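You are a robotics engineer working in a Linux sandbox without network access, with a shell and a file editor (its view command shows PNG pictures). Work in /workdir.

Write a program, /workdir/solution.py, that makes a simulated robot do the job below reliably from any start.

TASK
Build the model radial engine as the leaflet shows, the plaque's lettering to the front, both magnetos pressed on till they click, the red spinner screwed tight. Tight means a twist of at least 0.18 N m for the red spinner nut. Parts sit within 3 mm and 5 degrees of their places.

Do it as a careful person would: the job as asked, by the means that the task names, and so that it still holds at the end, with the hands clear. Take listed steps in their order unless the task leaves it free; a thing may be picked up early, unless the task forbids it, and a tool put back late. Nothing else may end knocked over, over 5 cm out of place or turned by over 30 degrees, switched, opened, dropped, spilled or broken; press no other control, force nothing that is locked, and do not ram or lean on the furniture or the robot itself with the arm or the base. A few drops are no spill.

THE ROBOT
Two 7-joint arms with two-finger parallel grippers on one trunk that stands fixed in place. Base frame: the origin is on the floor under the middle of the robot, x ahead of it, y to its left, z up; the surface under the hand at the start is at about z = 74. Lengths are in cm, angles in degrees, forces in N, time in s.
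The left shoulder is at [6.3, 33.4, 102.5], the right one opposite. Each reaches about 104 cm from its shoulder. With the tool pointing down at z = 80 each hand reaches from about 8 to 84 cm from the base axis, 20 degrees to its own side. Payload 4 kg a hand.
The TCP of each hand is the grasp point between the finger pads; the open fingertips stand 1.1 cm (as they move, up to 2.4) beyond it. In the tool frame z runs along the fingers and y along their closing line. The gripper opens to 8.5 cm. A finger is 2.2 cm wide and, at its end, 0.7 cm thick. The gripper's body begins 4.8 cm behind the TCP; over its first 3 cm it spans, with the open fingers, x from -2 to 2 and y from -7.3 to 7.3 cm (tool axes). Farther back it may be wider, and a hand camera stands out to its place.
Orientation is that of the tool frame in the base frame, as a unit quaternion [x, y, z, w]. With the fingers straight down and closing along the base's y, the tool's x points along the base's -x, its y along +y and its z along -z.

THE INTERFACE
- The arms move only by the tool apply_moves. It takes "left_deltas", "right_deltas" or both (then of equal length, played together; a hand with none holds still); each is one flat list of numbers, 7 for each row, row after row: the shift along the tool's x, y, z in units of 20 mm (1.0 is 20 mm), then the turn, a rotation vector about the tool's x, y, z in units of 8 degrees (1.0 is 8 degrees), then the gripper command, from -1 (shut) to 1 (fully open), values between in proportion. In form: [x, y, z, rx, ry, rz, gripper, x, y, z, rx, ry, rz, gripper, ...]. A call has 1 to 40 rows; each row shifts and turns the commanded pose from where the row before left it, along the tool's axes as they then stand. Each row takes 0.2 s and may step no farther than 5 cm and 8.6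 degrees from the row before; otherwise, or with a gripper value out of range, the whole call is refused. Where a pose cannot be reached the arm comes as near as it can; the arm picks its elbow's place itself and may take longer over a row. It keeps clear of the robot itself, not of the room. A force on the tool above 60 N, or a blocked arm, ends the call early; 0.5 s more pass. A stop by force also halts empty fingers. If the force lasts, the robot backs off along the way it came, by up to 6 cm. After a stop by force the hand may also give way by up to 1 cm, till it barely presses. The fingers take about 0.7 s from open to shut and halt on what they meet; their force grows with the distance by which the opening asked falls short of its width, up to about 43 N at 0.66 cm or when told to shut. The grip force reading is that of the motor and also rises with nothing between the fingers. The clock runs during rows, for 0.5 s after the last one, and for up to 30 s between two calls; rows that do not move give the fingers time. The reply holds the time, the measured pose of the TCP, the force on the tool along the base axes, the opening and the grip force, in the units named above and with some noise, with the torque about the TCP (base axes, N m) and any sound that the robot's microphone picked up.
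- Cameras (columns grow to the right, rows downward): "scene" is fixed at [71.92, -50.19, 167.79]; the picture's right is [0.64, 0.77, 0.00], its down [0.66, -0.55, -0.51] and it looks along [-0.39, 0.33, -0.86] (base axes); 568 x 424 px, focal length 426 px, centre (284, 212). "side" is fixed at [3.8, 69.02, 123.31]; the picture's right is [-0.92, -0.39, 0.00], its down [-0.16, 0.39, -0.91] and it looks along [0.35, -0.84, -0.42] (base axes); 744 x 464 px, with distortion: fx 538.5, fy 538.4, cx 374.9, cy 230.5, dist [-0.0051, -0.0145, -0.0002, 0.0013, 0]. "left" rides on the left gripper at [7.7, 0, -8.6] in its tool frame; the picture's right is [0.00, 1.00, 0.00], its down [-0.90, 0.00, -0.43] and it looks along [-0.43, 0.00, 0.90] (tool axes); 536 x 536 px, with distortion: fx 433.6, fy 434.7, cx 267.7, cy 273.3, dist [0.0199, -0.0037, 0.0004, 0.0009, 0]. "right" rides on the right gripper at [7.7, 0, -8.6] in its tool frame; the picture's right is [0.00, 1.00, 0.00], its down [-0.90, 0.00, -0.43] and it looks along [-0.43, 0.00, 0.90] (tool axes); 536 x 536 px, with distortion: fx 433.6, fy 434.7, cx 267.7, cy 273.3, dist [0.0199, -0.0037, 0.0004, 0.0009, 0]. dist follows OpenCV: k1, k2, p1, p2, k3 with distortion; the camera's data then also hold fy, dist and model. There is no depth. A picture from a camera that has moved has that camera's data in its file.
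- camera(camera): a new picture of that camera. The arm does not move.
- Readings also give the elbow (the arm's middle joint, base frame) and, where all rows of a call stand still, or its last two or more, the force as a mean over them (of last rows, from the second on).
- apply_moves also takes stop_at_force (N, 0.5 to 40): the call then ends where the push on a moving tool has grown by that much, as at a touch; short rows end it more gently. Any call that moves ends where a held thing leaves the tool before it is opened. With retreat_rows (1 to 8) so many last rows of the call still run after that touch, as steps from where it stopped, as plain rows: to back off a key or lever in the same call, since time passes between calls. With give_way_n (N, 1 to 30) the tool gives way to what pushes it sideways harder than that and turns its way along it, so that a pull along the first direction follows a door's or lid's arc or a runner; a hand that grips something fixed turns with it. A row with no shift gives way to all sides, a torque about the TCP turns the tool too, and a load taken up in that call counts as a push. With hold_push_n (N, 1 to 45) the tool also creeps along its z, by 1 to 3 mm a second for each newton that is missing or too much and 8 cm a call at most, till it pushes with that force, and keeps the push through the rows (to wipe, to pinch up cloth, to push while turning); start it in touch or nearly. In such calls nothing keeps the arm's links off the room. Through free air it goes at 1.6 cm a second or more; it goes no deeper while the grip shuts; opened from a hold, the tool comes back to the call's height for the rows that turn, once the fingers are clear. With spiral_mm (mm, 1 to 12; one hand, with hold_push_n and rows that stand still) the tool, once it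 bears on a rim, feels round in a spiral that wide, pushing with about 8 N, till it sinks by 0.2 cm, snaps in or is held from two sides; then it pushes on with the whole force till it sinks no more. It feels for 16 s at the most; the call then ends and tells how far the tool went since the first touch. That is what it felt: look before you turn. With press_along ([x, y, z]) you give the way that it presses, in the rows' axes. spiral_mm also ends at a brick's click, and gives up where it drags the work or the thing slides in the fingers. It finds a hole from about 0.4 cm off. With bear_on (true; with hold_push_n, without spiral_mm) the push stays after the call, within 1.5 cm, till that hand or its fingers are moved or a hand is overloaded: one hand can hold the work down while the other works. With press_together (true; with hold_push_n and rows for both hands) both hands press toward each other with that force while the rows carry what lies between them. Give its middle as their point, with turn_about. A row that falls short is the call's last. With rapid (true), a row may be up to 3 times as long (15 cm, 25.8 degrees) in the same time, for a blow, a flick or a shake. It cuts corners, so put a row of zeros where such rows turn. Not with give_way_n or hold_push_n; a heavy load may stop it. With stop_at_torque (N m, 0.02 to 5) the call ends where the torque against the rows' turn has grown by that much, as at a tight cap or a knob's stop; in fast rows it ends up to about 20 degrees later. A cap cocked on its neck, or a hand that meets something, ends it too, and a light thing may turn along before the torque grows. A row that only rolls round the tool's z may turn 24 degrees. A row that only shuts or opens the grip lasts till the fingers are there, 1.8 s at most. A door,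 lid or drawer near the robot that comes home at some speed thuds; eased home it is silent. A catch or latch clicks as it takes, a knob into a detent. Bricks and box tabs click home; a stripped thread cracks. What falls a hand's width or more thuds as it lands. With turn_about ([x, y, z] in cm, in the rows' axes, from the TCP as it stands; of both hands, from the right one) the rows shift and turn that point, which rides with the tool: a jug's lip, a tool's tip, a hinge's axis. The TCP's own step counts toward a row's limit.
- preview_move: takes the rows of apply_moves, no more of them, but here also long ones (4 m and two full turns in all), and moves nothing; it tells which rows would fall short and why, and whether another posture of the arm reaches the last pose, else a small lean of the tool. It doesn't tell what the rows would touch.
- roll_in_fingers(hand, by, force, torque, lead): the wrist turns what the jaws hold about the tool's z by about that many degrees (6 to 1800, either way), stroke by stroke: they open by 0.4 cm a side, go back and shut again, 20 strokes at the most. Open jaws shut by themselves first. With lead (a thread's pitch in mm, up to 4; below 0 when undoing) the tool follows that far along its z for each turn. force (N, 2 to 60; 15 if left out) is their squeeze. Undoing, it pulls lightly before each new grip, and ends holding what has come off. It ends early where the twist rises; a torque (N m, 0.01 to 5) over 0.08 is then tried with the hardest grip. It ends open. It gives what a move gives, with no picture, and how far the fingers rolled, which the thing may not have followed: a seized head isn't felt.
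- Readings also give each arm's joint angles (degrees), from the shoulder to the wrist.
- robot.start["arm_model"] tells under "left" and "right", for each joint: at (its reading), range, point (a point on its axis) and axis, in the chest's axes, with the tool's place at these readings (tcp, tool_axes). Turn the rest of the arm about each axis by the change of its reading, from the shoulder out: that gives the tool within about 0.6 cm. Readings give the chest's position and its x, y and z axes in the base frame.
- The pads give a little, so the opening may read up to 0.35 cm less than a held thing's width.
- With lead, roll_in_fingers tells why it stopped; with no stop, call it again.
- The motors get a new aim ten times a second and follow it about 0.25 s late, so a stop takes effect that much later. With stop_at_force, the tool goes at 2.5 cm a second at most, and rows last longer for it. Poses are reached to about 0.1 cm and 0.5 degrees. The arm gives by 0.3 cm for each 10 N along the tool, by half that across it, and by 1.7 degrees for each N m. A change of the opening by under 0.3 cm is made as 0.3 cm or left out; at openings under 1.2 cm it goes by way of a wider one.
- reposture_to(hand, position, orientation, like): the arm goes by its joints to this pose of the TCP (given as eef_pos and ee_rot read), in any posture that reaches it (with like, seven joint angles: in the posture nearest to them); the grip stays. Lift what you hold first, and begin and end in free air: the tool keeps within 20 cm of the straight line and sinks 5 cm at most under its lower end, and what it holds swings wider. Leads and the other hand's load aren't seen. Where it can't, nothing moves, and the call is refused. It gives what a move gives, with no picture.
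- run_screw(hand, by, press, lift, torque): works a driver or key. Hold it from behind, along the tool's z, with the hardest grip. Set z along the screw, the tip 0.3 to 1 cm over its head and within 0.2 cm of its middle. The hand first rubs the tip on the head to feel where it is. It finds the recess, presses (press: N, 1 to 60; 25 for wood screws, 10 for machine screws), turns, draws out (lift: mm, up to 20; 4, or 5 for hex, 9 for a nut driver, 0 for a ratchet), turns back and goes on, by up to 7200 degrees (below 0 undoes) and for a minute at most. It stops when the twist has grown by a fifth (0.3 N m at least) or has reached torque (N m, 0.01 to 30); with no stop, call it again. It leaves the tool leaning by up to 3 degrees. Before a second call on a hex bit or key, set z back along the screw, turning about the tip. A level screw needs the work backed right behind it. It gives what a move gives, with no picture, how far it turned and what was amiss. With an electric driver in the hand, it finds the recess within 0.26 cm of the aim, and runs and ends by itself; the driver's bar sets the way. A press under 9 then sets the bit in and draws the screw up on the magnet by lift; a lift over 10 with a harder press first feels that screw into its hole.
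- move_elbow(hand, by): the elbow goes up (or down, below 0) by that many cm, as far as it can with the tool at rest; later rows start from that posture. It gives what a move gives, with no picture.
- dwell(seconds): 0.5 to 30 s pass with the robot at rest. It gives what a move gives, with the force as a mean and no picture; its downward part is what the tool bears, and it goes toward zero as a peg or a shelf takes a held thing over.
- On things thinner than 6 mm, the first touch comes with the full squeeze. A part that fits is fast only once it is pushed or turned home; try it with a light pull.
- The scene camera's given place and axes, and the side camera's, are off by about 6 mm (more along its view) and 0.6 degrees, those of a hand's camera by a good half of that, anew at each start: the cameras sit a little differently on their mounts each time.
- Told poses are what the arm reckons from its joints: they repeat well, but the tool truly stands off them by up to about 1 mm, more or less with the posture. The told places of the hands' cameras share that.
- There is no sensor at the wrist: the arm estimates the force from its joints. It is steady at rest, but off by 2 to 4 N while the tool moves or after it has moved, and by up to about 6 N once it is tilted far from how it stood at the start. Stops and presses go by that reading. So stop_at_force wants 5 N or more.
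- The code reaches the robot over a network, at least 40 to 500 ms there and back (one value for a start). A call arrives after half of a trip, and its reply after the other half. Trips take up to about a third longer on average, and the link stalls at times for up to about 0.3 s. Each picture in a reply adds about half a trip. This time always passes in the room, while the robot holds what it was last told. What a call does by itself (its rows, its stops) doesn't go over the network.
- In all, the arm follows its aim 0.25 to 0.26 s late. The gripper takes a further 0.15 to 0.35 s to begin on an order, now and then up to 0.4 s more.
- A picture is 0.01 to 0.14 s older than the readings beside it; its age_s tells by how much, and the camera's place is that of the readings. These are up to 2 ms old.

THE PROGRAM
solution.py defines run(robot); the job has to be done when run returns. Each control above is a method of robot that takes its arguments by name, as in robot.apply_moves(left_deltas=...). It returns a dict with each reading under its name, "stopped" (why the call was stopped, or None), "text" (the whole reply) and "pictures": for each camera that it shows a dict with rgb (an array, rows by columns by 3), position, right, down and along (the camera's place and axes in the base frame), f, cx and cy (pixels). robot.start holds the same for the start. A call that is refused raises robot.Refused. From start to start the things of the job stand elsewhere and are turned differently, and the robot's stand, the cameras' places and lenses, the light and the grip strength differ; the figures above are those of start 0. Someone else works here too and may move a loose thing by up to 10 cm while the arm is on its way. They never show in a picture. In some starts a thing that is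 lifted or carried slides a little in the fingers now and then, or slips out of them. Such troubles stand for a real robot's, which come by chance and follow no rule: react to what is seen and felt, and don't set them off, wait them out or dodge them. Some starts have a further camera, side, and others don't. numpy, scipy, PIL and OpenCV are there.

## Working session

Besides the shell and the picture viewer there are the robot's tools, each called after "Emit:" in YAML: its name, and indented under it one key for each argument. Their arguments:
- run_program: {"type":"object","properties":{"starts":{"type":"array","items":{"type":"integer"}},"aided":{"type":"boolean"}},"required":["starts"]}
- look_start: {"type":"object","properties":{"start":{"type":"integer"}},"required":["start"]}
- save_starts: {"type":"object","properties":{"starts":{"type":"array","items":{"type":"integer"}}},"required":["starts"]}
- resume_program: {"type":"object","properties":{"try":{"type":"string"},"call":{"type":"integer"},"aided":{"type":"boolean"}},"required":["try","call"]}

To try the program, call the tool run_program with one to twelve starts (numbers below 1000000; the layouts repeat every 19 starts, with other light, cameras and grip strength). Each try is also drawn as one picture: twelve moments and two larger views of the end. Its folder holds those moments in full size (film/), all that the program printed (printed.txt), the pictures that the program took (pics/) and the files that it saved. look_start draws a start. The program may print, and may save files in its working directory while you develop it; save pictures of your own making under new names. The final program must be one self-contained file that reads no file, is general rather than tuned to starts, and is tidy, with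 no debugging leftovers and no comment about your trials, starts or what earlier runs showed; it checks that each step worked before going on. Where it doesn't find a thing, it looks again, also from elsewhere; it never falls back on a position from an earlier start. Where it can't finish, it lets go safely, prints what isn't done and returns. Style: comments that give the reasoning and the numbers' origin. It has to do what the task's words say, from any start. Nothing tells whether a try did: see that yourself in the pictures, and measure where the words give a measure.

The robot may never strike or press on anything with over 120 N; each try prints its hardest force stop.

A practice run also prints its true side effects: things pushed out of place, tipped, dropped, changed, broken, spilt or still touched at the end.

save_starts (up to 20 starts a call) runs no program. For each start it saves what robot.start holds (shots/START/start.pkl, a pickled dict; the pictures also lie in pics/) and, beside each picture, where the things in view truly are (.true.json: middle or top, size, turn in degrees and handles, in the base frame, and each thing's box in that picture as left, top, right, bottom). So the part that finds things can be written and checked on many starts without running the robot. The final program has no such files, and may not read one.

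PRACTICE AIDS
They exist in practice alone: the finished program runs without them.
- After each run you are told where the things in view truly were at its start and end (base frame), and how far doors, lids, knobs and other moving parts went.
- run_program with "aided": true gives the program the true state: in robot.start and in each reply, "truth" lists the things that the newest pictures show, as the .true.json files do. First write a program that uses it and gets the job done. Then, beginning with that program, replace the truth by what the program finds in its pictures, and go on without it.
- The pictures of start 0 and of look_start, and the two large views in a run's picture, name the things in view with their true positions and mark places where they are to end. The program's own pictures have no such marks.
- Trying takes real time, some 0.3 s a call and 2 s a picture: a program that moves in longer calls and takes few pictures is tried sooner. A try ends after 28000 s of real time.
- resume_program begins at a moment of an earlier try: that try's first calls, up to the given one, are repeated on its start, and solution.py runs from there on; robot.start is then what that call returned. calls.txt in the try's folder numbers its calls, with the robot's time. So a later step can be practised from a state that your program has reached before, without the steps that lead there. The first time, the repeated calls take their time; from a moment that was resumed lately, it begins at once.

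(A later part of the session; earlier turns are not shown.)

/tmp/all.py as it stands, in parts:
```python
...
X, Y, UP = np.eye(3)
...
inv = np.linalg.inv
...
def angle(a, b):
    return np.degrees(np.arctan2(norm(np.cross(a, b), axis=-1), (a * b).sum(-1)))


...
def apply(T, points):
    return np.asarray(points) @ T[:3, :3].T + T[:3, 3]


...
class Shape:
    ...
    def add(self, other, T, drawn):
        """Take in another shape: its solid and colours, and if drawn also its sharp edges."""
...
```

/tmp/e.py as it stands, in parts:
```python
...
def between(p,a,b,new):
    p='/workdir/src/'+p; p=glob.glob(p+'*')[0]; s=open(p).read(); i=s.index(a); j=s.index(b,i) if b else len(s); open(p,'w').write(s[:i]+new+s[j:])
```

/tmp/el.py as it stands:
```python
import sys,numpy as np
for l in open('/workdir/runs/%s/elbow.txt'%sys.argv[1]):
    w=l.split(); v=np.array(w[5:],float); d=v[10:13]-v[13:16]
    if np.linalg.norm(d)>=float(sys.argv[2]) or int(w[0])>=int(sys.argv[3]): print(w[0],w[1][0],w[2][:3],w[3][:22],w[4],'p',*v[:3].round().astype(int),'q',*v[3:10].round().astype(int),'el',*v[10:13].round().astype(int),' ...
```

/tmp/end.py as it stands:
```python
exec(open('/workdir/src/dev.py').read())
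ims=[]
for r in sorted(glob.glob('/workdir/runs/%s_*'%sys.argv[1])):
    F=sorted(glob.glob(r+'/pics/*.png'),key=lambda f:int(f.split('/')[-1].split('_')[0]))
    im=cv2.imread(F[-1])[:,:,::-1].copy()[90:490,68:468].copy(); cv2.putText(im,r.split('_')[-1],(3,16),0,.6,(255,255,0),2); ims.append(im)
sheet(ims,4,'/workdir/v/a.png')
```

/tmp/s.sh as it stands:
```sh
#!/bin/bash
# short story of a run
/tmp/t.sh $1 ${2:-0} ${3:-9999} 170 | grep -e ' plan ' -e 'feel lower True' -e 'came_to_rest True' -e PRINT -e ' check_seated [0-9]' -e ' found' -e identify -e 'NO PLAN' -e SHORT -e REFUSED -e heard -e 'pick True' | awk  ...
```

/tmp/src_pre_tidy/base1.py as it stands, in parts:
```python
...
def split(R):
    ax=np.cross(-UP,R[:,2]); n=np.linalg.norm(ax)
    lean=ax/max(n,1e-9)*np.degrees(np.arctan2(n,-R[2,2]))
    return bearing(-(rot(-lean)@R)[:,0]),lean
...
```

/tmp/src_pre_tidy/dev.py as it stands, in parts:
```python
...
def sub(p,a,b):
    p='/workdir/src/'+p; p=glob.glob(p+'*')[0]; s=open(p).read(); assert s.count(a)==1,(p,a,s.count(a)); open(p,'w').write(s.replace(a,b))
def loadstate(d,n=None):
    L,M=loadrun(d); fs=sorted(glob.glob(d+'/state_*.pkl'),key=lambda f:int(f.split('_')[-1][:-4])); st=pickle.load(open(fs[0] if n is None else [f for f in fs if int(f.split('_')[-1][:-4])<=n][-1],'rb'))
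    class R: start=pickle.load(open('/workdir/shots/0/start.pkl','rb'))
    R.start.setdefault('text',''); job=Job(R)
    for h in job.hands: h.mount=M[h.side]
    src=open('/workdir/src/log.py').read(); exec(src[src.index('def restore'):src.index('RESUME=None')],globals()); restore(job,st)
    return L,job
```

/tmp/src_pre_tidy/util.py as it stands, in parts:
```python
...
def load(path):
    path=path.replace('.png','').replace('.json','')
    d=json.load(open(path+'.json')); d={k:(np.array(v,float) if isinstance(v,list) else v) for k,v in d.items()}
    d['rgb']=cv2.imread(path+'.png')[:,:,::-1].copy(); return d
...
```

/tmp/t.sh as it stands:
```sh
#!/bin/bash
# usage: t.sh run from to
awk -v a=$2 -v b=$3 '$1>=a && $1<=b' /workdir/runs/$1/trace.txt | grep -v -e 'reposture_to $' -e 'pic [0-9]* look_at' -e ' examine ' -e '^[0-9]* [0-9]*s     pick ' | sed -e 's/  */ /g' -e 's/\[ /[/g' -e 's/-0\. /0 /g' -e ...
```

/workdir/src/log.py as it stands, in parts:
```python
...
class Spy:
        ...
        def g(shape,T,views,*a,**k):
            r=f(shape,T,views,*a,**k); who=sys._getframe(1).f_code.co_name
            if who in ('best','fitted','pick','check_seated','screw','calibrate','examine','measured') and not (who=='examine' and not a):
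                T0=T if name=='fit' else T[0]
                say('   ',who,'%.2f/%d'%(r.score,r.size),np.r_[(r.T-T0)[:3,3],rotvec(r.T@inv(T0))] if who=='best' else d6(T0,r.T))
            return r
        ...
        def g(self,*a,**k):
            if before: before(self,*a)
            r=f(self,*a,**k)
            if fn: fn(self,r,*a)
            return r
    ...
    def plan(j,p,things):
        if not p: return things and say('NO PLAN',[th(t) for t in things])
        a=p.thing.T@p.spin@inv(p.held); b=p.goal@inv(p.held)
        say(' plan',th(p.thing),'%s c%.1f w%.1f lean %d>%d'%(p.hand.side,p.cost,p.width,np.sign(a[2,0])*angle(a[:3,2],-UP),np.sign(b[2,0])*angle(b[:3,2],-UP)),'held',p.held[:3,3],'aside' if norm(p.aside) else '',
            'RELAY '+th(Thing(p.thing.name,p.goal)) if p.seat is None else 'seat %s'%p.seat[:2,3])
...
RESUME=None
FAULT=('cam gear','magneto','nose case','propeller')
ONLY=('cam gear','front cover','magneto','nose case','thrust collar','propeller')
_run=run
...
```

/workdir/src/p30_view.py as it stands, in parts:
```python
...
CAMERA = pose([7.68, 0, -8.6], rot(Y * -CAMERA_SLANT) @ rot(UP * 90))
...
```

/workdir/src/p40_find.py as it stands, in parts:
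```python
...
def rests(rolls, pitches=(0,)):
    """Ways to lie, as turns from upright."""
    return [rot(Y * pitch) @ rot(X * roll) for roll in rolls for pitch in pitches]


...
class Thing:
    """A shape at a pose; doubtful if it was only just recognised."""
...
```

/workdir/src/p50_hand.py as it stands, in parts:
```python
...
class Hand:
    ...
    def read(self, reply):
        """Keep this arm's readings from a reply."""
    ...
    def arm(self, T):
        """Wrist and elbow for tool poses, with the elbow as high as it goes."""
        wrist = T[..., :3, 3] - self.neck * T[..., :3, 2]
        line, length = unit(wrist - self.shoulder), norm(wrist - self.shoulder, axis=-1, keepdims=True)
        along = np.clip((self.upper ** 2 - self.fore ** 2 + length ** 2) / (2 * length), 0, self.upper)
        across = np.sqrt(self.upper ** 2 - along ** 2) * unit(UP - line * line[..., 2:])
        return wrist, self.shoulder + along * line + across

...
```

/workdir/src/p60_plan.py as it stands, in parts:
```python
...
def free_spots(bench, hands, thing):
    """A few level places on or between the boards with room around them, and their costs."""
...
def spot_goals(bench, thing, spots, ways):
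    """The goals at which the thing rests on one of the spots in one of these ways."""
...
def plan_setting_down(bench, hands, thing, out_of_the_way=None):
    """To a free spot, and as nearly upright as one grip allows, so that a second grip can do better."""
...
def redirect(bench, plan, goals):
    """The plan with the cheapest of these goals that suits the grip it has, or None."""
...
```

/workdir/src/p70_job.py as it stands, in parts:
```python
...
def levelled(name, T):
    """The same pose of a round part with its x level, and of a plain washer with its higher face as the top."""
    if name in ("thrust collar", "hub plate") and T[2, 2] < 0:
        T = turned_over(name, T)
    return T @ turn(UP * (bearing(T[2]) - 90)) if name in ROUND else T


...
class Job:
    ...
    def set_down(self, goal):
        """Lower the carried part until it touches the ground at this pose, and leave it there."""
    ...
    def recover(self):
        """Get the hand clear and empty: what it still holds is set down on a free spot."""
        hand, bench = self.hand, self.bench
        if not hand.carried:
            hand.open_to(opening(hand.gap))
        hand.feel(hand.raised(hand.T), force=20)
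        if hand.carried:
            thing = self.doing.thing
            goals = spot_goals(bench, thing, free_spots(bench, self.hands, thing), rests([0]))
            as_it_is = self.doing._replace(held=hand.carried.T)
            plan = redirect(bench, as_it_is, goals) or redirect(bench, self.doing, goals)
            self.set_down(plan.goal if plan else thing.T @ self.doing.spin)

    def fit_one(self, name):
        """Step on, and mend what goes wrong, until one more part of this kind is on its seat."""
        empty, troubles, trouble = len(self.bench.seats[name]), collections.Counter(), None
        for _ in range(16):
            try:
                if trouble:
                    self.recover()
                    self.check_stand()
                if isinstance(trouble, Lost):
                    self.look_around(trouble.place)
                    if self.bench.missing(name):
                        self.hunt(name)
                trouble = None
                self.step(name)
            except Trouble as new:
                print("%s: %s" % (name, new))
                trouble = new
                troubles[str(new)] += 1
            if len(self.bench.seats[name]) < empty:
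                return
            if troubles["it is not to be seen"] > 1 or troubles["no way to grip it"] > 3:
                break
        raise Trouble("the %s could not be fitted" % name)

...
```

```bash
cd /workdir; cat > /tmp/ed.py <<'E'
exec(open('/tmp/e.py').read())
between('p70','''            goals = spot_goals(bench, thing, free_spots''','''    def fit_one''','''            spots, as_it_lay = free_spots(bench, self.hands, thing), thing.T @ self.doing.spin
            plans = (redirect(bench, self.doing._replace(held=held), spot_goals(bench, thing, spots, ways))
                     for ways in (rests([0]), rests((-28, 28)), [as_it_lay[:3, :3]])
                     for held in (hand.carried.T, self.doing.held))
            self.set_down(next((plan.goal for plan in plans if plan), as_it_lay))

''')
sub('p70','what it still holds is set down on a free spot.','what it still holds is set down on a free spot, upright if it can be.')
sub('log',"FAULT=('cam gear','magneto','nose case','propeller')","FAULT=()")
sub('log',"ONLY=('cam gear','front cover','magneto','nose case','thrust collar','propeller')","ONLY=()")
E
python3 /tmp/ed.py; grep -n '.\{121,\}' src/p*.py; cat > /tmp/a10.py <<'E'
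exec(open('/workdir/src/dev.py').read())
L,job=loadstate('/workdir/runs/027_start1910',477); b=job.bench; h=job.hand=job.hands[1]
t=[t for t in b.loose if t.name=='thrust collar'][0]; t.T=levelled(t.name,t.T)
p=job.doing=job.plan([t]); print(p.cost,p.seat is None); q=plan_setting_down(b,job.hands,t); print(q.cost,q.goal[2,2])
b.loose.remove(t); h.carried=Thing(t.name,p.held); h.feel=lambda *a,**k:0
job.set_down=lambda g:print(g[:3,3],angle(g[:3,2],UP),angle((g@inv(p.held))[:3,2],-UP))
job.recover()
E
OMP_NUM_THREADS=1 python3 /tmp/a10.py; ./build.sh src/log.py
```

```text
6.735607320208555 False
6.254827427447921 1.0000000000000002
[32.5   -7.765 75.369] 28.0 37.99999999999999
```

Emit:
run_program:
  starts: [3810,3811,3802,3805,3814,3815,3800]

```text
start 3810: the program ran to its end; ended at 2083 s after 752 calls; force stops 0; side effects: none; picture: runs/029_start3810/film.png
truly, at the start (base frame, cm): engine stand middle [48.1, 8.0, 83.9], turned -112.0 degrees; engine cylinder middle [47.1, 21.3, 76.3], turned -7.0 degrees; engine cylinder middle [63.2, 27.6, 75.3], turned -85.0 degrees; engine cylinder middle [34.7, 49.9, 75.3], turned 174.0 degrees; engine cylinder middle [42.0, 31.2, 76.3], turned 125.0 degrees; engine cylinder middle [33.2, 22.8, 76.3], turned -174.0 degrees; engine cylinder middle [33.1, 32.9, 76.3], turned -111.0 degrees; engine cylinder middle [52.1, 42.4, 76.3], turned 95.0 degrees; brass plaque middle [52.6, 29.5, 76.2], turned -90.0 degrees; cam gear middle [48.3, -18.5, 75.6], turned -90.0 degrees; front cover middle [48.3, -9.5, 76.3], turned -90.0 degrees; nose case middle [50.2, -25.0, 76.0], turned -118.0 degrees; thrust collar middle [51.2, -30.9, 75.0], turned 179.0 degrees; wooden propeller middle [56.3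, -17.0, 75.6], turned -90.0 degrees; hub plate middle [31.0, -28.8, 75.3], turned -106.0 degrees; magneto middle [40.6, -8.5, 76.0], turned -90.0 degrees
truly, at the end (base frame, cm): engine stand middle [48.1, 8.0, 83.9], turned -112.0 degrees; engine cylinder middle [55.6, 10.1, 83.3], turned 30.0 degrees; engine cylinder middle [55.9, 4.9, 83.3], turned -22.0 degrees; engine cylinder middle [52.1, 1.3, 83.3], turned -73.0 degrees; engine cylinder middle [51.3, 13.1, 83.3], turned 81.0 degrees; engine cylinder middle [46.2, 11.6, 83.3], turned 133.0 degrees; engine cylinder middle [44.3, 6.7, 83.3], turned -176.0 degrees; engine cylinder middle [46.9, 2.1, 83.3], turned -125.0 degrees; brass plaque middle [41.0, 10.8, 77.3], turned -112.0 degrees; cam gear middle [50.3, 7.1, 85.3], turned 82.0 degrees; front cover middle [50.3, 7.1, 86.0], turned 68.0 degrees; nose case middle [50.3, 7.1, 88.5], turned -82.0 degrees; thrust collar middle [50.3, 7.1, 90.1], turned 160.0 degrees; wooden propeller middle [50.3, 7.1, 91.3], turned -112.0 degrees; hub plate middle [50.3, 7.1, 92.4], turned 30.0 degrees; magneto middle [51.2, 9.5, 87.6], turned 77.0 degrees
593 thrust collar: it has swung in the fingers
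749 The engine is built.

start 3811: the program ran to its end; ended at 1787 s after 646 calls; force stops 0; side effects: none; picture: runs/029_start3811/film.png
truly, at the start (base frame, cm): engine stand middle [48.0, 8.4, 83.9], turned -82.0 degrees; engine cylinder middle [43.7, 38.4, 76.3], turned -171.0 degrees; engine cylinder middle [41.5, 29.4, 76.3], turned -73.0 degrees; engine cylinder middle [42.9, 20.9, 76.1], turned 115.0 degrees; engine cylinder middle [50.5, 40.4, 76.3], turned 80.0 degrees; engine cylinder middle [56.3, 19.3, 75.4], turned -167.0 degrees; engine cylinder middle [49.9, 27.9, 76.3], turned 67.0 degrees; engine cylinder middle [57.2, 42.5, 76.3], turned 0.0 degrees; brass plaque middle [57.6, 29.5, 76.2], turned -90.0 degrees; cam gear middle [56.5, -15.7, 75.6], turned 123.0 degrees; front cover middle [55.6, -7.3, 76.3], turned 94.0 degrees; nose case middle [54.8, -26.2, 76.0], turned -93.0 degrees; thrust collar middle [36.2, -10.8, 75.0], turned -94.0 degrees; wooden propeller middle [66.1, -23.3, 75.6], turned -95.0 degrees; hub plate middle [43.0, -12.5, 75.3], turned -76.0 degrees; magneto middle [46.7, -8.0, 76.0], turned 135.0 degrees
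truly, at the end (base frame, cm): engine stand middle [48.0, 8.4, 83.9], turned -82.0 degrees; engine cylinder middle [49.9, 2.7, 83.3], turned -94.0 degrees; engine cylinder middle [48.1, 14.4, 83.3], turned 111.0 degrees; engine cylinder middle [54.8, 4.6, 83.3], turned -43.0 degrees; engine cylinder middle [45.4, 5.4, 83.3], turned -146.0 degrees; engine cylinder middle [53.4, 14.0, 83.3], turned 60.0 degrees; engine cylinder middle [44.6, 10.6, 83.3], turned 163.0 degrees; engine cylinder middle [56.3, 9.6, 83.3], turned 8.0 degrees; brass plaque middle [40.4, 7.3, 77.3], turned -82.0 degrees; cam gear middle [50.4, 8.8, 85.3], turned -49.0 degrees; front cover middle [50.4, 8.7, 86.0], turned -82.0 degrees; nose case middle [50.4, 8.8, 88.5], turned -19.0 degrees; thrust collar middle [50.3, 8.8, 90.1], turned 85.0 degrees; wooden propeller middle [50.3, 8.8, 91.3], turned -82.0 degrees; hub plate middle [50.4, 8.8, 92.4], turned -64.0 degrees; magneto middle [50.0, 11.3, 87.6], turned 137.0 degrees
206 cylinder: it binds in its slot
643 The engine is built.

start 3802: the program ran to its end; ended at 2085 s after 722 calls; force stops 0; side effects: none; picture: runs/029_start3802/film.png
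truly, at the start (base frame, cm): engine stand middle [35.9, 9.0, 83.9], turned 101.0 degrees; engine cylinder middle [24.4, 47.1, 75.9], turned 174.0 degrees; engine cylinder middle [25.1, 27.3, 76.3], turned -74.0 degrees; engine cylinder middle [26.1, 40.0, 76.3], turned 131.0 degrees; engine cylinder middle [39.1, 39.7, 76.3], turned 157.0 degrees; engine cylinder middle [37.6, 45.6, 76.3], turned 0.0 degrees; engine cylinder middle [38.0, 25.5, 76.3], turned -46.0 degrees; engine cylinder middle [47.0, 39.0, 76.3], turned -122.0 degrees; brass plaque middle [47.2, 28.6, 76.2], turned -92.0 degrees; cam gear middle [43.7, -18.9, 75.6], turned -88.0 degrees; front cover middle [44.7, -7.3, 76.3], turned 37.0 degrees; nose case middle [44.0, -26.2, 76.0], turned -88.0 degrees; thrust collar middle [36.7, -12.6, 75.4], turned 100.0 degrees; wooden propeller middle [55.8, -20.1, 75.4], turned 89.0 degrees; hub plate middle [36.1, -22.8, 75.3], turned 41.0 degrees; magneto middle [35.7, -9.2, 76.0], turned -88.0 degrees
truly, at the end (base frame, cm): engine stand middle [35.9, 9.1, 83.9], turned 98.0 degrees; engine cylinder middle [35.7, 3.1, 83.3], turned -69.0 degrees; engine cylinder middle [27.6, 7.9, 83.3], turned -172.0 degrees; engine cylinder middle [29.2, 12.9, 83.3], turned 137.0 degrees; engine cylinder middle [39.3, 7.0, 83.3], turned -18.0 degrees; engine cylinder middle [34.1, 14.8, 83.3], turned 85.0 degrees; engine cylinder middle [38.6, 12.1, 83.3], turned 34.0 degrees; engine cylinder middle [30.5, 3.6, 83.3], turned -121.0 degrees; brass plaque middle [43.5, 10.2, 77.3], turned 98.0 degrees; cam gear middle [33.6, 8.7, 85.3], turned 89.0 degrees; front cover middle [33.6, 8.7, 86.0], turned -82.0 degrees; nose case middle [33.6, 8.8, 88.5], turned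 -16.0 degrees; thrust collar middle [33.6, 8.8, 90.1], turned 139.0 degrees; wooden propeller middle [33.6, 8.8, 91.3], turned 97.0 degrees; hub plate middle [33.6, 8.8, 92.4], turned 83.0 degrees; magneto middle [33.2, 11.3, 87.6], turned -83.0 degrees
475 front cover: it does not go over the studs
720 The engine is built.

start 3805: the program ran to its end; ended at 2592 s after 971 calls; force stops 0; side effects: none; picture: runs/029_start3805/film.png
truly, at the start (base frame, cm): engine stand middle [47.3, 8.6, 83.9], turned -103.0 degrees; engine cylinder middle [44.3, 48.2, 75.8], turned 110.0 degrees; engine cylinder middle [30.6, 30.1, 75.4], turned -59.0 degrees; engine cylinder middle [38.9, 26.3, 76.3], turned 169.0 degrees; engine cylinder middle [50.8, 46.6, 76.3], turned 44.0 degrees; engine cylinder middle [48.4, 37.6, 76.3], turned -174.0 degrees; engine cylinder middle [32.9, 43.6, 75.8], turned 44.0 degrees; engine cylinder middle [50.0, 26.4, 76.3], turned 138.0 degrees; brass plaque middle [57.1, 29.5, 76.2], turned -91.0 degrees; cam gear middle [50.3, -19.7, 75.6], turned 175.0 degrees; front cover middle [54.1, -12.1, 76.3], turned -92.0 degrees; nose case middle [54.6, -25.6, 76.0], turned -141.0 degrees; thrust collar middle [39.9, -5.3, 75.0], turned 73.0 degrees; wooden propeller middle [64.9, -22.6, 75.6], turned 101.0 degrees; hub plate middle [36.0, -11.1, 75.3], turned 130.0 degrees; magneto middle [46.4, -10.8, 76.0], turned -92.0 degrees
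truly, at the end (base frame, cm): engine stand middle [47.3, 8.6, 83.9], turned -103.0 degrees; engine cylinder middle [54.4, 11.8, 83.3], turned 38.0 degrees; engine cylinder middle [55.6, 6.7, 83.3], turned -13.0 degrees; engine cylinder middle [45.0, 11.8, 83.3], turned 141.0 degrees; engine cylinder middle [47.0, 2.6, 83.3], turned -116.0 degrees; engine cylinder middle [43.8, 6.7, 83.3], turned -167.0 degrees; engine cylinder middle [52.3, 2.6, 83.3], turned -65.0 degrees; engine cylinder middle [49.7, 14.1, 83.3], turned 90.0 degrees; brass plaque middle [39.9, 10.3, 77.3], turned -103.0 degrees; cam gear middle [49.6, 8.0, 85.3], turned 13.0 degrees; front cover middle [49.7, 8.1, 86.0], turned -103.0 degrees; nose case middle [49.7, 8.0, 88.5], turned -82.0 degrees; thrust collar middle [49.7, 8.0, 90.1], turned -131.0 degrees; wooden propeller middle [49.7, 8.0, 91.3], turned -104.0 degrees; hub plate middle [49.7, 8.0, 92.4], turned 147.0 degrees; magneto middle [50.3, 10.5, 87.6], turned -117.0 degrees
238 cylinder: it is no longer where it was
351 cylinder: it binds in its slot
379 cylinder: it slipped out of the fingers
420 cylinder: it slipped out of the fingers
618 cylinder: it binds in its slot
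968 The engine is built.

start 3814: the program ran to its end; ended at 2055 s after 817 calls; force stops 0; side effects: none; picture: runs/029_start3814/film.png
truly, at the start (base frame, cm): engine stand middle [63.3, 0.8, 83.9], turned 93.0 degrees; engine cylinder middle [44.9, 23.5, 76.3], turned -108.0 degrees; engine cylinder middle [52.3, 13.3, 75.3], turned 2.0 degrees; engine cylinder middle [59.8, 24.5, 76.3], turned -22.0 degrees; engine cylinder middle [46.4, 32.3, 76.3], turned -97.0 degrees; engine cylinder middle [56.0, 36.8, 76.3], turned 80.0 degrees; engine cylinder middle [65.0, 31.9, 76.3], turned 14.0 degrees; engine cylinder middle [63.2, 17.7, 76.3], turned -137.0 degrees; brass plaque middle [66.0, 24.9, 76.2], turned -90.0 degrees; cam gear middle [65.6, -22.2, 75.6], turned -33.0 degrees; front cover middle [63.5, -13.2, 76.3], turned -18.0 degrees; nose case middle [63.3, -30.8, 76.0], turned -90.0 degrees; thrust collar middle [45.7, -30.6, 75.4], turned 115.0 degrees; wooden propeller middle [71.3, -22.0, 75.6], turned -90.0 degrees; hub plate middle [44.2, -10.9, 75.0], turned -100.0 degrees; magneto middle [55.6, -13.5, 76.0], turned -90.0 degrees
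truly, at the end (base frame, cm): engine stand middle [63.3, 0.8, 83.9], turned 93.0 degrees; engine cylinder middle [56.9, 5.1, 83.3], turned 132.0 degrees; engine cylinder middle [54.9, 0.2, 83.3], turned -177.0 degrees; engine cylinder middle [57.5, -4.3, 83.3], turned -125.0 degrees; engine cylinder middle [66.5, -1.6, 83.3], turned -22.0 degrees; engine cylinder middle [62.7, -5.2, 83.3], turned -74.0 degrees; engine cylinder middle [66.2, 3.6, 83.3], turned 29.0 degrees; engine cylinder middle [61.9, 6.6, 83.3], turned 81.0 degrees; brass plaque middle [70.9, 1.3, 77.3], turned 93.0 degrees; cam gear middle [60.9, 0.6, 85.3], turned 154.0 degrees; front cover middle [60.9, 0.6, 86.0], turned -87.0 degrees; nose case middle [60.9, 0.6, 88.5], turned -20.0 degrees; thrust collar middle [61.0, 0.6, 90.1], turned 141.0 degrees; wooden propeller middle [60.9, 0.6, 91.3], turned -86.0 degrees; hub plate middle [61.0, 0.6, 92.4], turned 170.0 degrees; magneto middle [60.8, 3.2, 87.6], turned -49.0 degrees
459 cylinder: it binds in its slot
814 The engine is built.

start 3815: the program ran to its end; ended at 2541 s after 862 calls; force stops 0; side effects: none; picture: runs/029_start3815/film.png
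truly, at the start (base frame, cm): engine stand middle [49.3, 3.8, 83.9], turned 42.0 degrees; engine cylinder middle [36.9, 35.0, 76.3], turned -113.0 degrees; engine cylinder middle [29.4, 36.0, 76.1], turned -180.0 degrees; engine cylinder middle [28.8, 12.7, 75.6], turned 150.0 degrees; engine cylinder middle [44.4, 38.4, 76.3], turned 118.0 degrees; engine cylinder middle [30.3, 24.9, 76.3], turned -150.0 degrees; engine cylinder middle [46.5, 20.0, 76.3], turned -60.0 degrees; engine cylinder middle [51.9, 32.9, 76.3], turned -15.0 degrees; brass plaque middle [52.6, 24.5, 76.2], turned -90.0 degrees; cam gear middle [48.3, -23.5, 75.6], turned -90.0 degrees; front cover middle [48.3, -14.5, 76.3], turned -90.0 degrees; nose case middle [48.3, -30.8, 76.0], turned -90.0 degrees; thrust collar middle [40.3, -35.6, 75.0], turned 145.0 degrees; wooden propeller middle [56.3, -22.0, 75.6], turned -90.0 degrees; hub plate middle [30.2, -33.1, 75.3], turned -17.0 degrees; magneto middle [40.6, -13.5, 76.0], turned -90.0 degrees
truly, at the end (base frame, cm): engine stand middle [49.3, 3.8, 83.9], turned 42.0 degrees; engine cylinder middle [49.4, -0.2, 83.3], turned -74.0 degrees; engine cylinder middle [44.2, 0.7, 83.3], turned -125.0 degrees; engine cylinder middle [53.3, 3.3, 83.3], turned -22.0 degrees; engine cylinder middle [53.0, 8.5, 83.3], turned 29.0 degrees; engine cylinder middle [43.7, 10.1, 83.3], turned 132.0 degrees; engine cylinder middle [48.7, 11.6, 83.3], turned 80.0 degrees; engine cylinder middle [41.7, 5.3, 83.3], turned -177.0 degrees; brass plaque middle [54.4, -1.9, 77.3], turned 42.0 degrees; cam gear middle [47.7, 5.6, 85.3], turned 157.0 degrees; front cover middle [47.7, 5.7, 86.0], turned -138.0 degrees; nose case middle [47.7, 5.6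, 88.5], turned -40.0 degrees; thrust collar middle [47.7, 5.6, 90.1], turned -167.0 degrees; wooden propeller middle [47.7, 5.6, 91.3], turned -139.0 degrees; hub plate middle [47.7, 5.6, 92.4], turned 87.0 degrees; magneto middle [49.6, 7.3, 87.6], turned -74.0 degrees
242 cylinder: the fingers shut to 0.0 cm
265 cylinder: the fingers shut to 0.0 cm
288 cylinder: the fingers shut to 0.0 cm
312 cylinder: the fingers shut to 0.0 cm
398 cylinder: it slipped out of the fingers
859 The engine is built.

start 3800: the program ran to its end; ended at 1979 s after 752 calls; force stops 0; side effects: none; picture: runs/029_start3800/film.png
truly, at the start (base frame, cm): engine stand middle [37.4, -11.4, 83.9], turned 109.0 degrees; engine cylinder middle [29.0, 15.3, 76.3], turned -19.0 degrees; engine cylinder middle [25.9, 8.6, 76.2], turned -30.0 degrees; engine cylinder middle [26.8, 2.5, 76.2], turned -4.0 degrees; engine cylinder middle [38.0, 21.7, 76.3], turned 2.0 degrees; engine cylinder middle [44.3, 10.3, 76.3], turned -81.0 degrees; engine cylinder middle [40.8, 28.8, 75.3], turned 4.0 degrees; engine cylinder middle [38.8, 11.5, 76.3], turned 64.0 degrees; brass plaque middle [47.5, 9.0, 76.2], turned -88.0 degrees; cam gear middle [45.0, -36.8, 75.6], turned 178.0 degrees; front cover middle [44.5, -28.8, 76.3], turned -94.0 degrees; nose case middle [43.4, -45.0, 76.0], turned -94.0 degrees; thrust collar middle [37.2, -39.1, 75.4], turned -121.0 degrees; wooden propeller middle [52.0, -36.8, 75.6], turned -94.0 degrees; hub plate middle [34.7, -45.1, 75.3], turned -174.0 degrees; magneto middle [36.2, -26.6, 76.0], turned 73.0 degrees
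truly, at the end (base frame, cm): engine stand middle [37.4, -11.4, 83.9], turned 109.0 degrees; engine cylinder middle [34.5, -6.1, 83.3], turned 96.0 degrees; engine cylinder middle [33.1, -17.8, 83.3], turned -110.0 degrees; engine cylinder middle [38.3, -17.3, 83.3], turned -59.0 degrees; engine cylinder middle [30.0, -8.9, 83.3], turned 147.0 degrees; engine cylinder middle [41.1, -12.9, 83.3], turned -7.0 degrees; engine cylinder middle [29.4, -14.1, 83.3], turned -161.0 degrees; engine cylinder middle [39.4, -7.9, 83.3], turned 44.0 degrees; brass plaque middle [44.6, -9.0, 77.3], turned 109.0 degrees; cam gear middle [35.1, -12.1, 85.3], turned -147.0 degrees; front cover middle [35.1, -12.1, 86.0], turned -72.0 degrees; nose case middle [35.1, -12.1, 88.5], turned 19.0 degrees; thrust collar middle [35.1, -12.1, 90.1], turned -74.0 degrees; wooden propeller middle [35.1, -12.1, 91.3], turned 109.0 degrees; hub plate middle [35.1, -12.1, 92.4], turned -119.0 degrees; magneto middle [34.3, -9.7, 87.6], turned -139.0 degrees
341 cylinder: it binds in its slot
624 propeller: it is no longer where it was
750 The engine is built.
```

```bash
cd /workdir; cat > /tmp/el2.py <<'E'
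import sys,glob,numpy as np
for d in sorted(glob.glob('/workdir/runs/%s_*'%sys.argv[1])):
    W=[l.split() for l in open(d+'/elbow.txt')]
    out=[]
    for side,s in (('left',1),('right',-1)):
        w=[x for x in W if x[1]==side]; V=np.array([x[5:] for x in w],float); y=s*V[:,11]; dr=s*(V[:,11]-V[:,14]); k=np.argsort(-y)[:3]
        out.append('%s y %s drift %.0f n_elb %d rep %d q7 %.0f'%(side[0],[(w[i][0],round(y[i])) for i in k],dr.max(),sum(x[2]=='move_e' for x in w),sum(x[2]=='repost' for x in w),abs(V[:,9]).max()))
    print(d[-4:],*out)
E
python3 /tmp/el2.py 029; grep -h -e 'move_elbow [a-z]' -e REFUSED -e SHORT -e leant runs/029_*/trace.txt | cut -c1-170 | sed 's/^[0-9]* [0-9]*s//' | sed 's/[0-9.]\+/N/g' | sort | uniq -c | sort -rn | head; grep -c snap runs/029_*/trace.txt; grep -h 'roll_in' runs/029_*/trace.txt | grep stopped | cut -c1-220; OMP_NUM_THREADS=1 python3 /tmp/end.py 029
```

```text
3800 l y [('400', 59), ('401', 59), ('398', 58)] drift 18 n_elb 3 rep 6 q7 165 r y [('706', 44), ('705', 44), ('680', 42)] drift 9 n_elb 3 rep 15 q7 175
3802 l y [('2', 47), ('92', 42), ('345', 41)] drift 11 n_elb 4 rep 16 q7 163 r y [('39', 42), ('636', 37), ('430', 36)] drift 11 n_elb 1 rep 10 q7 162
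3805 l y [('480', 68), ('481', 67), ('478', 65)] drift 19 n_elb 14 rep 32 q7 173 r y [('814', 37), ('16', 36), ('971', 36)] drift 6 n_elb 1 rep 11 q7 159
3810 l y [('298', 65), ('297', 65), ('295', 64)] drift 11 n_elb 11 rep 16 q7 172 r y [('751', 41), ('39', 39), ('13', 37)] drift 8 n_elb 1 rep 12 q7 158
3811 l y [('187', 42), ('92', 42), ('164', 40)] drift 11 n_elb 9 rep 18 q7 171 r y [('645', 41), ('15', 39), ('17', 39)] drift 7 n_elb 0 rep 9 q7 155
3814 l y [('2', 51), ('244', 48), ('425', 42)] drift 15 n_elb 7 rep 11 q7 169 r y [('13', 40), ('15', 40), ('816', 39)] drift 8 n_elb 0 rep 13 q7 152
3815 l y [('457', 47), ('456', 47), ('454', 46)] drift 12 n_elb 8 rep 14 q7 166 r y [('755', 48), ('756', 48), ('753', 46)] drift 7 n_elb 0 rep 14 q7 176
     56    < move_elbow left hand out of reach, approached as far as the arm can: row N
      6    < move_elbow right hand out of reach, approached as far as the arm can: row N
      1  SHORT travel [-N  N -N -N -N  -N] [-N, N, -N, N, N, N, N]
      1  SHORT travel [ N -N -N -N -N -N  ] [N, N, N, N, N, N, -N]
      1  SHORT travel [ N -N -N  N -N -N] [N, N, N, N, N, N, -N]
      1  SHORT travel [ N -N  N -N  N   N] [N, N, -N, N, N, N, -N]
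      1  SHORT travel [ N -N  N  N  N   N] [-N, N, N, N, -N, N, N]
      1  SHORT travel [ N -N  -N -N -N  N] [N, N, N, N, N, N, -N]
      1  SHORT travel [ N -N   -N  -N  N -N] [N, N, N, N, N, N, -N]
      1  SHORT travel [ N  N -N -N  N  N] [N, N, N, N, N, N, N]
runs/029_start3800/trace.txt:2
runs/029_start3802/trace.txt:2
runs/029_start3805/trace.txt:2
runs/029_start3810/trace.txt:2
runs/029_start3811/trace.txt:2
runs/029_start3814/trace.txt:2
runs/029_start3815/trace.txt:2
748 1971s   < roll_in_fingers fingers rolled: 482.0 | strokes: 5 | stopped: the twist at the wrist rose to the torque asked for
718 2076s   < roll_in_fingers fingers rolled: 470.0 | strokes: 5 | stopped: the twist at the wrist rose to the torque asked for
961 2573s   < roll_in_fingers fingers rolled: 501.0 | strokes: 5 | stopped: the twist at the wrist rose to the torque asked for
747 2071s   < roll_in_fingers fingers rolled: 466.0 | strokes: 5 | stopped: the twist at the wrist rose to the torque asked for
641 1775s   < roll_in_fingers fingers rolled: 466.0 | strokes: 5 | stopped: the twist at the wrist rose to the torque asked for
812 2044s   < roll_in_fingers fingers rolled: 466.0 | strokes: 5 | stopped: the twist at the wrist rose to the torque asked for
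857 2530s   < roll_in_fingers fingers rolled: 510.0 | strokes: 5 | stopped: the twist at the wrist rose to the torque asked for
```

View /workdir/v/a.png

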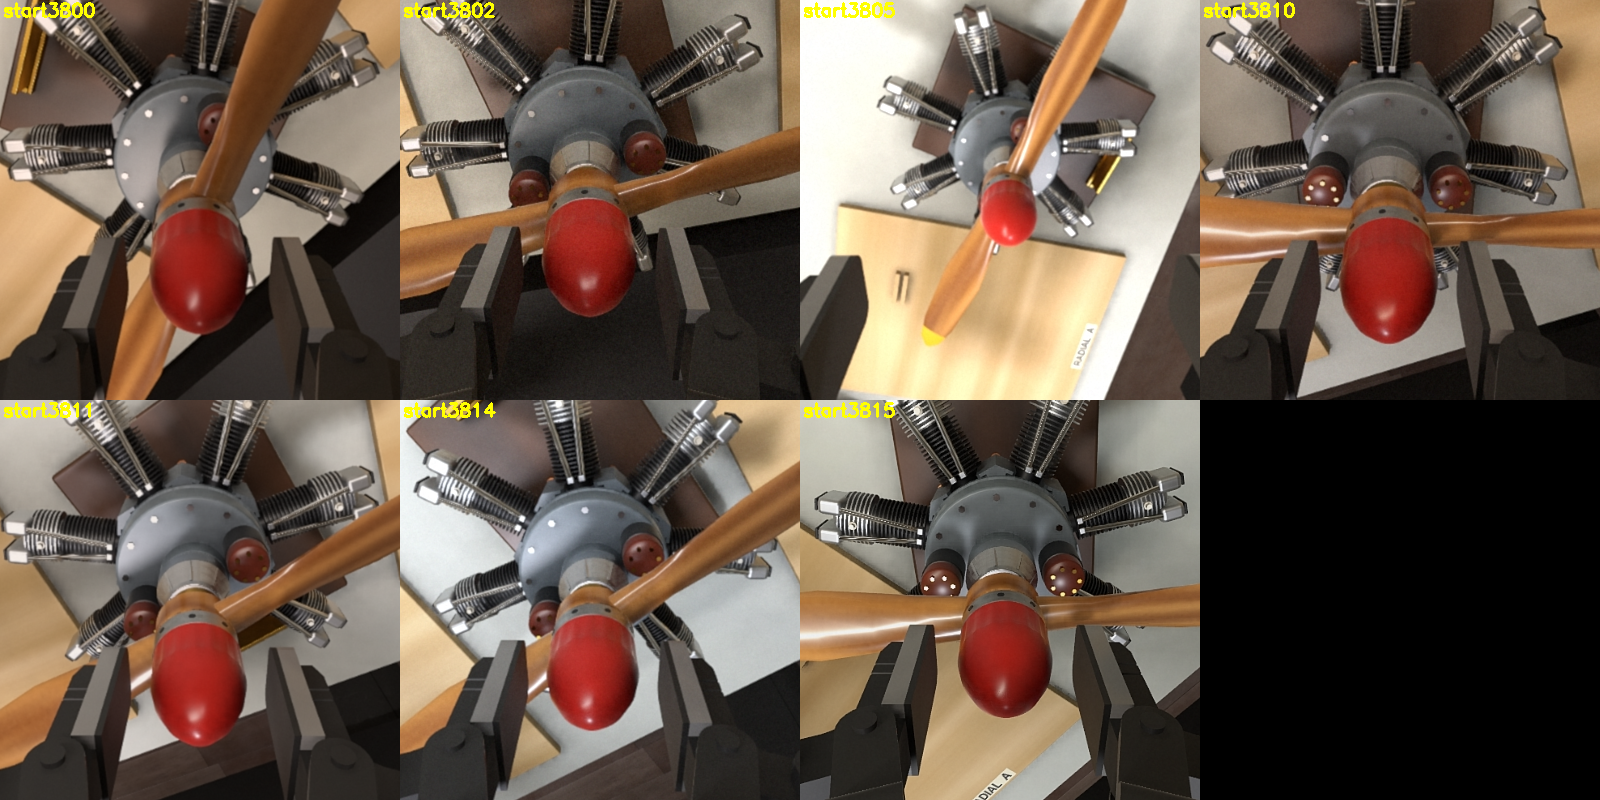

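```bash
cd /workdir; grep -c SHORT runs/02[12]_*/trace.txt | cut -d: -f2 | paste -s; grep -B2 SHORT runs/029_*/trace.txt | grep -v -e '^--' -e '  pic' | sed 's/runs.029_start//; s/.trace.txt//; s/  */ /g' | cut -c1-170; grep -h -B1 -A1 move_e runs/029_start3805/elbow.txt | grep -v '^--' | cut -d' ' -f1,3,5- | head -18
```

```text
1	1	0	1	0	0	1	0	1	0	0	1	0
3805-106 239s fitted 0.77/540 [-0.02 -0.02 -0.03 -0. 0. 0.02]
3805:109 250s SHORT travel [ 0.22 -0.18 0.13 -0.03 0.1 0.07] [28.2, 31.7, -9.6, 117.8, 17.4, 26.4, -38.4]
3810-344 876s fitted 0.70/384 [ 0.03 0. -0.01 -0. -0. 0.13]
3810:346 881s SHORT travel [ 0.12 -0.27 0.17 0.06 0.1 0.51] [-0.7, 3.8, 20.4, 99.7, -1.4, 76.8, 140.8]
3814-222 458s identify 0.39/1275 [-0.06 -0.04 -0.07] tilt 90 h -0.03
3814-222 458s plan cylinder [52.31 13.18 75.21] tilt 90 left c4.5 w6.0 lean -31>59 held [-0.26 3. 1.67] RELAY cylinder [47.75 -2. 75.36] tilt 0
3814:227 483s SHORT travel [ 0.13 0.25 -0.23 -0.26 0.18 0.01] [50.1, 56.4, 21.8, 75.4, 8.2, 68.0, 47.9]
3815-237 606s < reposture_to 
3815-238 614s < apply_moves right hand out of reach, approached as far as the arm can: row 39 (row 39: the arm would meet the robot's body; short by 0.5 cm and 0.0 degree
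3815:239 615s SHORT travel [ 0.32 -0.5 -1.06 -0.06 -0.16 0.02] [96.2, 42.8, 25.1, 108.8, 37.7, 27.9, -175.0]
3815-260 688s < reposture_to 
3815-262 697s < apply_moves right hand out of reach, approached as far as the arm can: row 1 (row 1: the arm would meet the robot's body; short by 0.5 cm and 0.0 degrees)
3815:262 697s SHORT travel [ 0.05 -0.31 -0.77 -0.03 -0.11 -0. ] [95.8, 43.4, 24.5, 108.4, 37.7, 27.8, -175.3]
3815-281 752s plan cylinder [32.46 11.4 75.42] tilt 30 right c6.4 w2.3 lean 53>42 held [0.86 0. 3.82] seat [ 2.81 -1.35]
3815-284 777s < apply_moves right hand out of reach, approached as far as the arm can: row 21 (row 21: the arm would meet the other arm; short by 0.3 cm and 0.0 degrees)
3815:285 779s SHORT travel [ 5.94 -5. -5.7 -0.27 0.06 -0.14] [85.4, 52.6, 0.6, 75.9, 44.5, 85.5, -175.1]
3815-308 858s < apply_moves right hand out of reach, approached as far as the arm can: row 22 (row 22: the arm would meet the other arm; short by 0.4 cm and 0.0 degrees)
3815-309 859s < apply_moves right hand out of reach, approached as far as the arm can: row 1 (row 1: the arm would meet the other arm; short by 0.5 cm and 0.0 degrees)
3815:309 859s SHORT travel [ 6.15 -5.12 -5.85 0.05 -0.07 -0.17] [92.8, 52.4, 13.9, 77.0, 36.7, 80.4, -170.0]
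3815-556 1560s STEP cylinder real 1734 wait 1300
3815-556 1560s plan cylinder [32.46 11.39 75.42] tilt 31 left c1.8 w6.0 lean -3>29 held [-0.15 -3. 1.35] RELAY cylinder [32.5 -3.5 75.36] tilt 0
3815:558 1570s SHORT travel [-0.12 0.28 -0.09 -0.06 -0.1 -0.25] [-34.2, 5.3, -16.8, 97.8, 1.5, 77.0, 137.4]
89 apply_ 12 57.4 29.9 84.8 -10.6 41.7 -23.2 88.1 18.8 53.8 -69.4 33.19 38.68 134.1 32.5 31.4 135.1 -54
91 move_e 0 57.4 29.9 84.8 -5.6 40.3 -14.6 88.4 11.7 52.5 -63.8 32.91 36.2 134.69 32.5 31.4 135.1 -54
92 apply_ 12 57.5 29.2 84.8 -16.5 45.0 -35.8 87.4 29.7 57.1 11.2 34.1 42.02 132.49 32.6 31.0 135.0 34
94 move_e 0 57.5 29.2 84.8 -0.5 39.8 -7.6 88.1 6.2 52.3 29.6 32.89 33.8 134.9 32.6 31.0 135.0 34
95 apply_ 12 56.8 29.0 84.8 -14.4 43.2 -31.6 88.7 25.8 55.4 103.9 33.51 40.72 133.4 32.3 31.0 135.3 125
127 apply_ 12 41.8 11.0 89.0 18.5 26.9 -18.0 104.7 10.5 50.0 -63.0 24.1 27.61 140.1 21.4 23.5 140.5 -53
129 move_e 0 41.8 11.0 89.1 18.5 26.9 -18.0 104.7 10.5 50.0 -63.0 24.01 27.59 140.11 21.4 23.6 140.5 -53
130 apply_ 12 40.6 8.5 89.1 6.7 32.8 -42.0 103.1 26.4 54.3 9.1 28.29 31.08 138.09 21.1 22.4 140.3 34
132 move_e 0 40.6 8.5 89.0 18.6 28.2 -23.4 103.6 13.9 50.9 20.6 24.89 27.3 139.68 21.0 22.4 140.3 34
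133 apply_ 12 38.0 9.6 89.0 2.8 31.4 -48.0 108.5 29.4 53.0 93.7 27.51 32.7 138.59 19.2 23.3 141.3 122
176 apply_ 10 51.0 47.0 100.4 -41.5 30.9 -38.7 79.9 17.3 77.9 1.0 21.5 47.58 138.81 23.4 38.7 140.4 17
177 move_e 0 50.9 46.9 100.4 -21.4 26.0 -4.9 80.8 0.7 75.8 15.0 22.88 40.23 140.3 23.4 38.7 140.4 17
178 apply_ 10 50.7 46.6 100.4 -32.7 30.7 -22.6 76.1 7.0 82.0 86.1 23.6 45.0 138.8 25.1 39.6 139.4 95
209 apply_ 9 50.4 26.5 100.4 -19.3 22.7 -36.7 91.2 12.3 66.6 -31.6 20.8 38.91 141.39 19.3 31.5 142.4 -18
210 move_e 0 50.4 26.5 100.4 -10.3 20.4 -23.1 91.5 6.0 65.8 -26.1 20.09 36.09 142.0 19.3 31.5 142.4 -18
211 apply_ 9 50.4 26.0 100.4 -23.3 18.5 -36.0 97.5 5.5 57.0 29.3 17.71 38.8 142.51 16.8 32.3 143.2 42
240 apply_ 33 48.2 37.1 100.5 -27.9 21.0 -30.9 91.7 11.1 70.5 104.3 18.8 40.49 141.9 18.9 34.3 142.5 115
241 move_e 0 48.2 37.1 100.5 -10.4 18.3 -6.1 92.3 1.8 69.6 113.3 18.9 35.89 142.39 19.0 34.3 142.5 115
```

```bash
cd /workdir; /tmp/s.sh 029_start3815 225 440 150
```

```text
233 plan cylinder [32.45 11.42 75.46] tilt 31 right c4.2 w2.3 lean 34>12 held [2.05 0 2.85] seat [2.81 -1.35]
239 SHORT travel [0.32 -0.5 -1.06 -0.06 -0.16 0.02] [96.2, 42.8, 25.1, 108.8, 37.7, 27.9, -175.0]
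242 PRINT cylinder: the fingers shut to 0.0 cm
258 plan cylinder [32.46 11.4 75.44] tilt 30 right c5.0 w2.3 lean 34>12 held [2.05 0 2.85] seat [2.81 -1.35]
262 SHORT travel [0.05 -0.31 -0.77 -0.03 -0.11 0 ] [95.8, 43.4, 24.5, 108.4, 37.7, 27.8, -175.3]
265 PRINT cylinder: the fingers shut to 0.0 cm
281 plan cylinder [32.46 11.4 75.42] tilt 30 right c6.4 w2.3 lean 53>42 held [0.86 0 3.82] seat [2.81 -1.35]
285 SHORT travel [5.94 -5. -5.7 -0.27 0.06 -0.14] [85.4, 52.6, 0.6, 75.9, 44.5, 85.5, -175.1]
288 PRINT cylinder: the fingers shut to 0.0 cm
305 plan cylinder [32.46 11.39 75.42] tilt 31 right c7.1 w2.3 lean 53>42 held [0.86 0 3.82] seat [2.81 -1.35]
309 SHORT travel [6.15 -5.12 -5.85 0.05 -0.07 -0.17] [92.8, 52.4, 13.9, 77.0, 36.7, 80.4, -170.0]
312 PRINT cylinder: the fingers shut to 0.0 cm
329 plan cylinder [32.56 -3.55 75.35] tilt 0 left c1.6 w2.3 lean 12>12 held [2.05 0 2.05] seat [0.69 -3.04]
349 came_to_rest  [0.03 0.05 0.81]
352 chk 0.33/325 [-0.01 -0.02 0 0 0.24 -0.13]
358 plan cylinder [46.57 19.94 76.22] tilt 0 left c1.5 w2.3 lean 11>11 held [2.05 0 2.05] seat [-1.95 2.44]
379 came_to_rest  [-0.01 0.02 0.76]
382 chk 0.52/325 [0. -0.01 0 0.03 0.45 0.07]
388 plan cylinder [36.97 35.03 76.23] tilt 0 left c2.0 w2.3 lean 12>11 held [2.05 0 2.35] seat [0.69 3.04]
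398 < heard: thud | stopped in row 12 (left hand): the held thing left the tool; the commanded pose is now the measured one
398 PRINT cylinder: it slipped out of the fingers
417 found cylinder 0.42
423 plan cylinder [30.34 24.89 76.28] tilt 0 left c2.8 w2.3 lean 0>0 held [2.1 0 1.76] seat [-3.12 0 ]
```

```bash
cd /workdir; cat > /tmp/a11.py <<'E'
exec(open('/workdir/src/dev.py').read())
L,job=loadstate('/workdir/runs/029_start3815',233); b=job.bench; h=job.hands[1]
for l in L:
    if l['tag'].startswith('pick') and 233<l['n']<320: T=np.array(l['T']); print(l['n'],T[:3,3],*h.arm(T),apply(T,CAMERA[:3,3]))
P=[]
for d in sorted(glob.glob('/workdir/runs/02[0-9]_*/log.json')):
    for l in json.load(open(d)):
        h=job.hands[l['side']=='right']; w=h.arm(np.array(l['T']))[0]; P.append((w[0],w[1]*h.sign,w[2],d[14:-9],l['n'],l['tag']))
seen=set()
for p in sorted(P):
    if p[0]<23 and p[1]<15 and (p[3],p[4]//20) not in seen: seen.add((p[3],p[4]//20)); print(np.round(p[:3]),*p[3:])
E
OMP_NUM_THREADS=1 python3 /tmp/a11.py | head -40; grep -h -o "would meet[a-z' ]*" runs/0[12]*/trace.txt | sort | uniq -c;  grep  "would meet" runs/0[12]*/trace.txt | cut -c1-90
```

```text
240 [31.45 10.53 81.64] [ 14.006   9.971 107.2  ] [ 11.063  -5.826 134.222] [29.483  3.49  90.557]
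263 [31.39 10.68 81.22] [ 14.039  10.19  106.844] [ 11.118  -5.5   133.931] [29.451  3.662 90.16 ]
286 [31.46 11.19 89.91] [ 10.751  24.798 108.453] [  8.738   0.308 128.064] [26.045  8.972 99.845]
310 [31.4  11.1  90.18] [ 10.46   24.509 108.609] [  8.568   0.107 128.342] [ 25.917   8.808 100.061]
[ -2.  -8. 102.] 020_start73 338 pick/step
[  9. -14.  98.] 029_start3811 540 pick/step
[ 10. -19. 101.] 020_start73 345 set_down/step
[ 10. -25. 109.] 029_start3815 310 pick/step
[ 11. -25. 108.] 029_start3815 286 pick/step
[ 14. -10. 107.] 029_start3815 240 pick/step
[ 14. -10. 107.] 029_start3815 263 pick/step
[15.  2. 99.] 022_start63 521 pick/step
[ 16.  -3. 125.] 027_start1908 42 calibrate/g
[ 17.   5. 117.] 029_start3802 250 check_seated/fit_on
[ 17.   6. 125.] 029_start3802 52 calibrate/g
[ 17.  -9. 100.] 029_start3815 207 pick/step
[17. -3. 98.] 022_start63 486 pick/step
[ 17.   6. 125.] 022_start59 44 calibrate/g
[ 17. -15. 103.] 027_start1915 201 pick/g
[ 17. -17.  97.] 020_start73 299 set_down/step
[ 18.  11. 125.] 027_start1908 29 calibrate/g
[ 18. -25.  92.] 020_start67 477 set_down/step
[ 18.  -9. 125.] 029_start3800 53 calibrate/g
[ 18. -10. 125.] 022_start57 42 calibrate/g
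[ 18. -10. 125.] 027_start1900 42 calibrate/g
[ 18. -10. 125.] 025_start1900 42 calibrate/g
[ 20. -23. 107.] 021_start69 561 pick/step
[ 20.   2. 125.] 022_start59 29 calibrate/g
[ 20. -22.  98.] 020_start67 264 set_down/step
[ 20.  -5. 125.] 021_start69 55 calibrate/g
[ 20. -22.  98.] 029_start3810 305 set_down/step
[ 20.  -8. 100.] 026_start1918 145 set_down/step
[ 20.   1. 125.] 029_start3802 32 calibrate/g
[ 21. -18. 124.] 029_start3802 511 insert/fit_on
[ 22. -16. 109.] 020_start73 477 set_down/recover
[ 22.   6. 117.] 022_start59 309 gone_in/insert
[ 22. -10. 105.] 027_start1910 350 set_down/recover
[ 22. -21. 105.] 029_start3815 188 set_down/step
[ 22.  -3. 125.] 022_start58 44 calibrate/g
[ 23. -17. 105.] 022_start63 260 set_down/step
      5 would meet the other arm
      4 would meet the robot's body
runs/029_start3815/trace.txt:238 614s   < apply_moves right hand out of reach, approached 
runs/029_start3815/trace.txt:241 616s   < apply_moves right hand out of reach, approached 
runs/029_start3815/trace.txt:262 697s   < apply_moves right hand out of reach, approached 
runs/029_start3815/trace.txt:264 699s   < apply_moves right hand out of reach, approached 
runs/029_start3815/trace.txt:284 777s   < apply_moves right hand out of reach, approached 
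runs/029_start3815/trace.txt:287 780s   < apply_moves right hand out of reach, approached 
runs/029_start3815/trace.txt:308 858s   < apply_moves right hand out of reach, approached 
runs/029_start3815/trace.txt:309 859s   < apply_moves right hand out of reach, approached 
runs/029_start3815/trace.txt:311 860s   < apply_moves right hand out of reach, approached 
```

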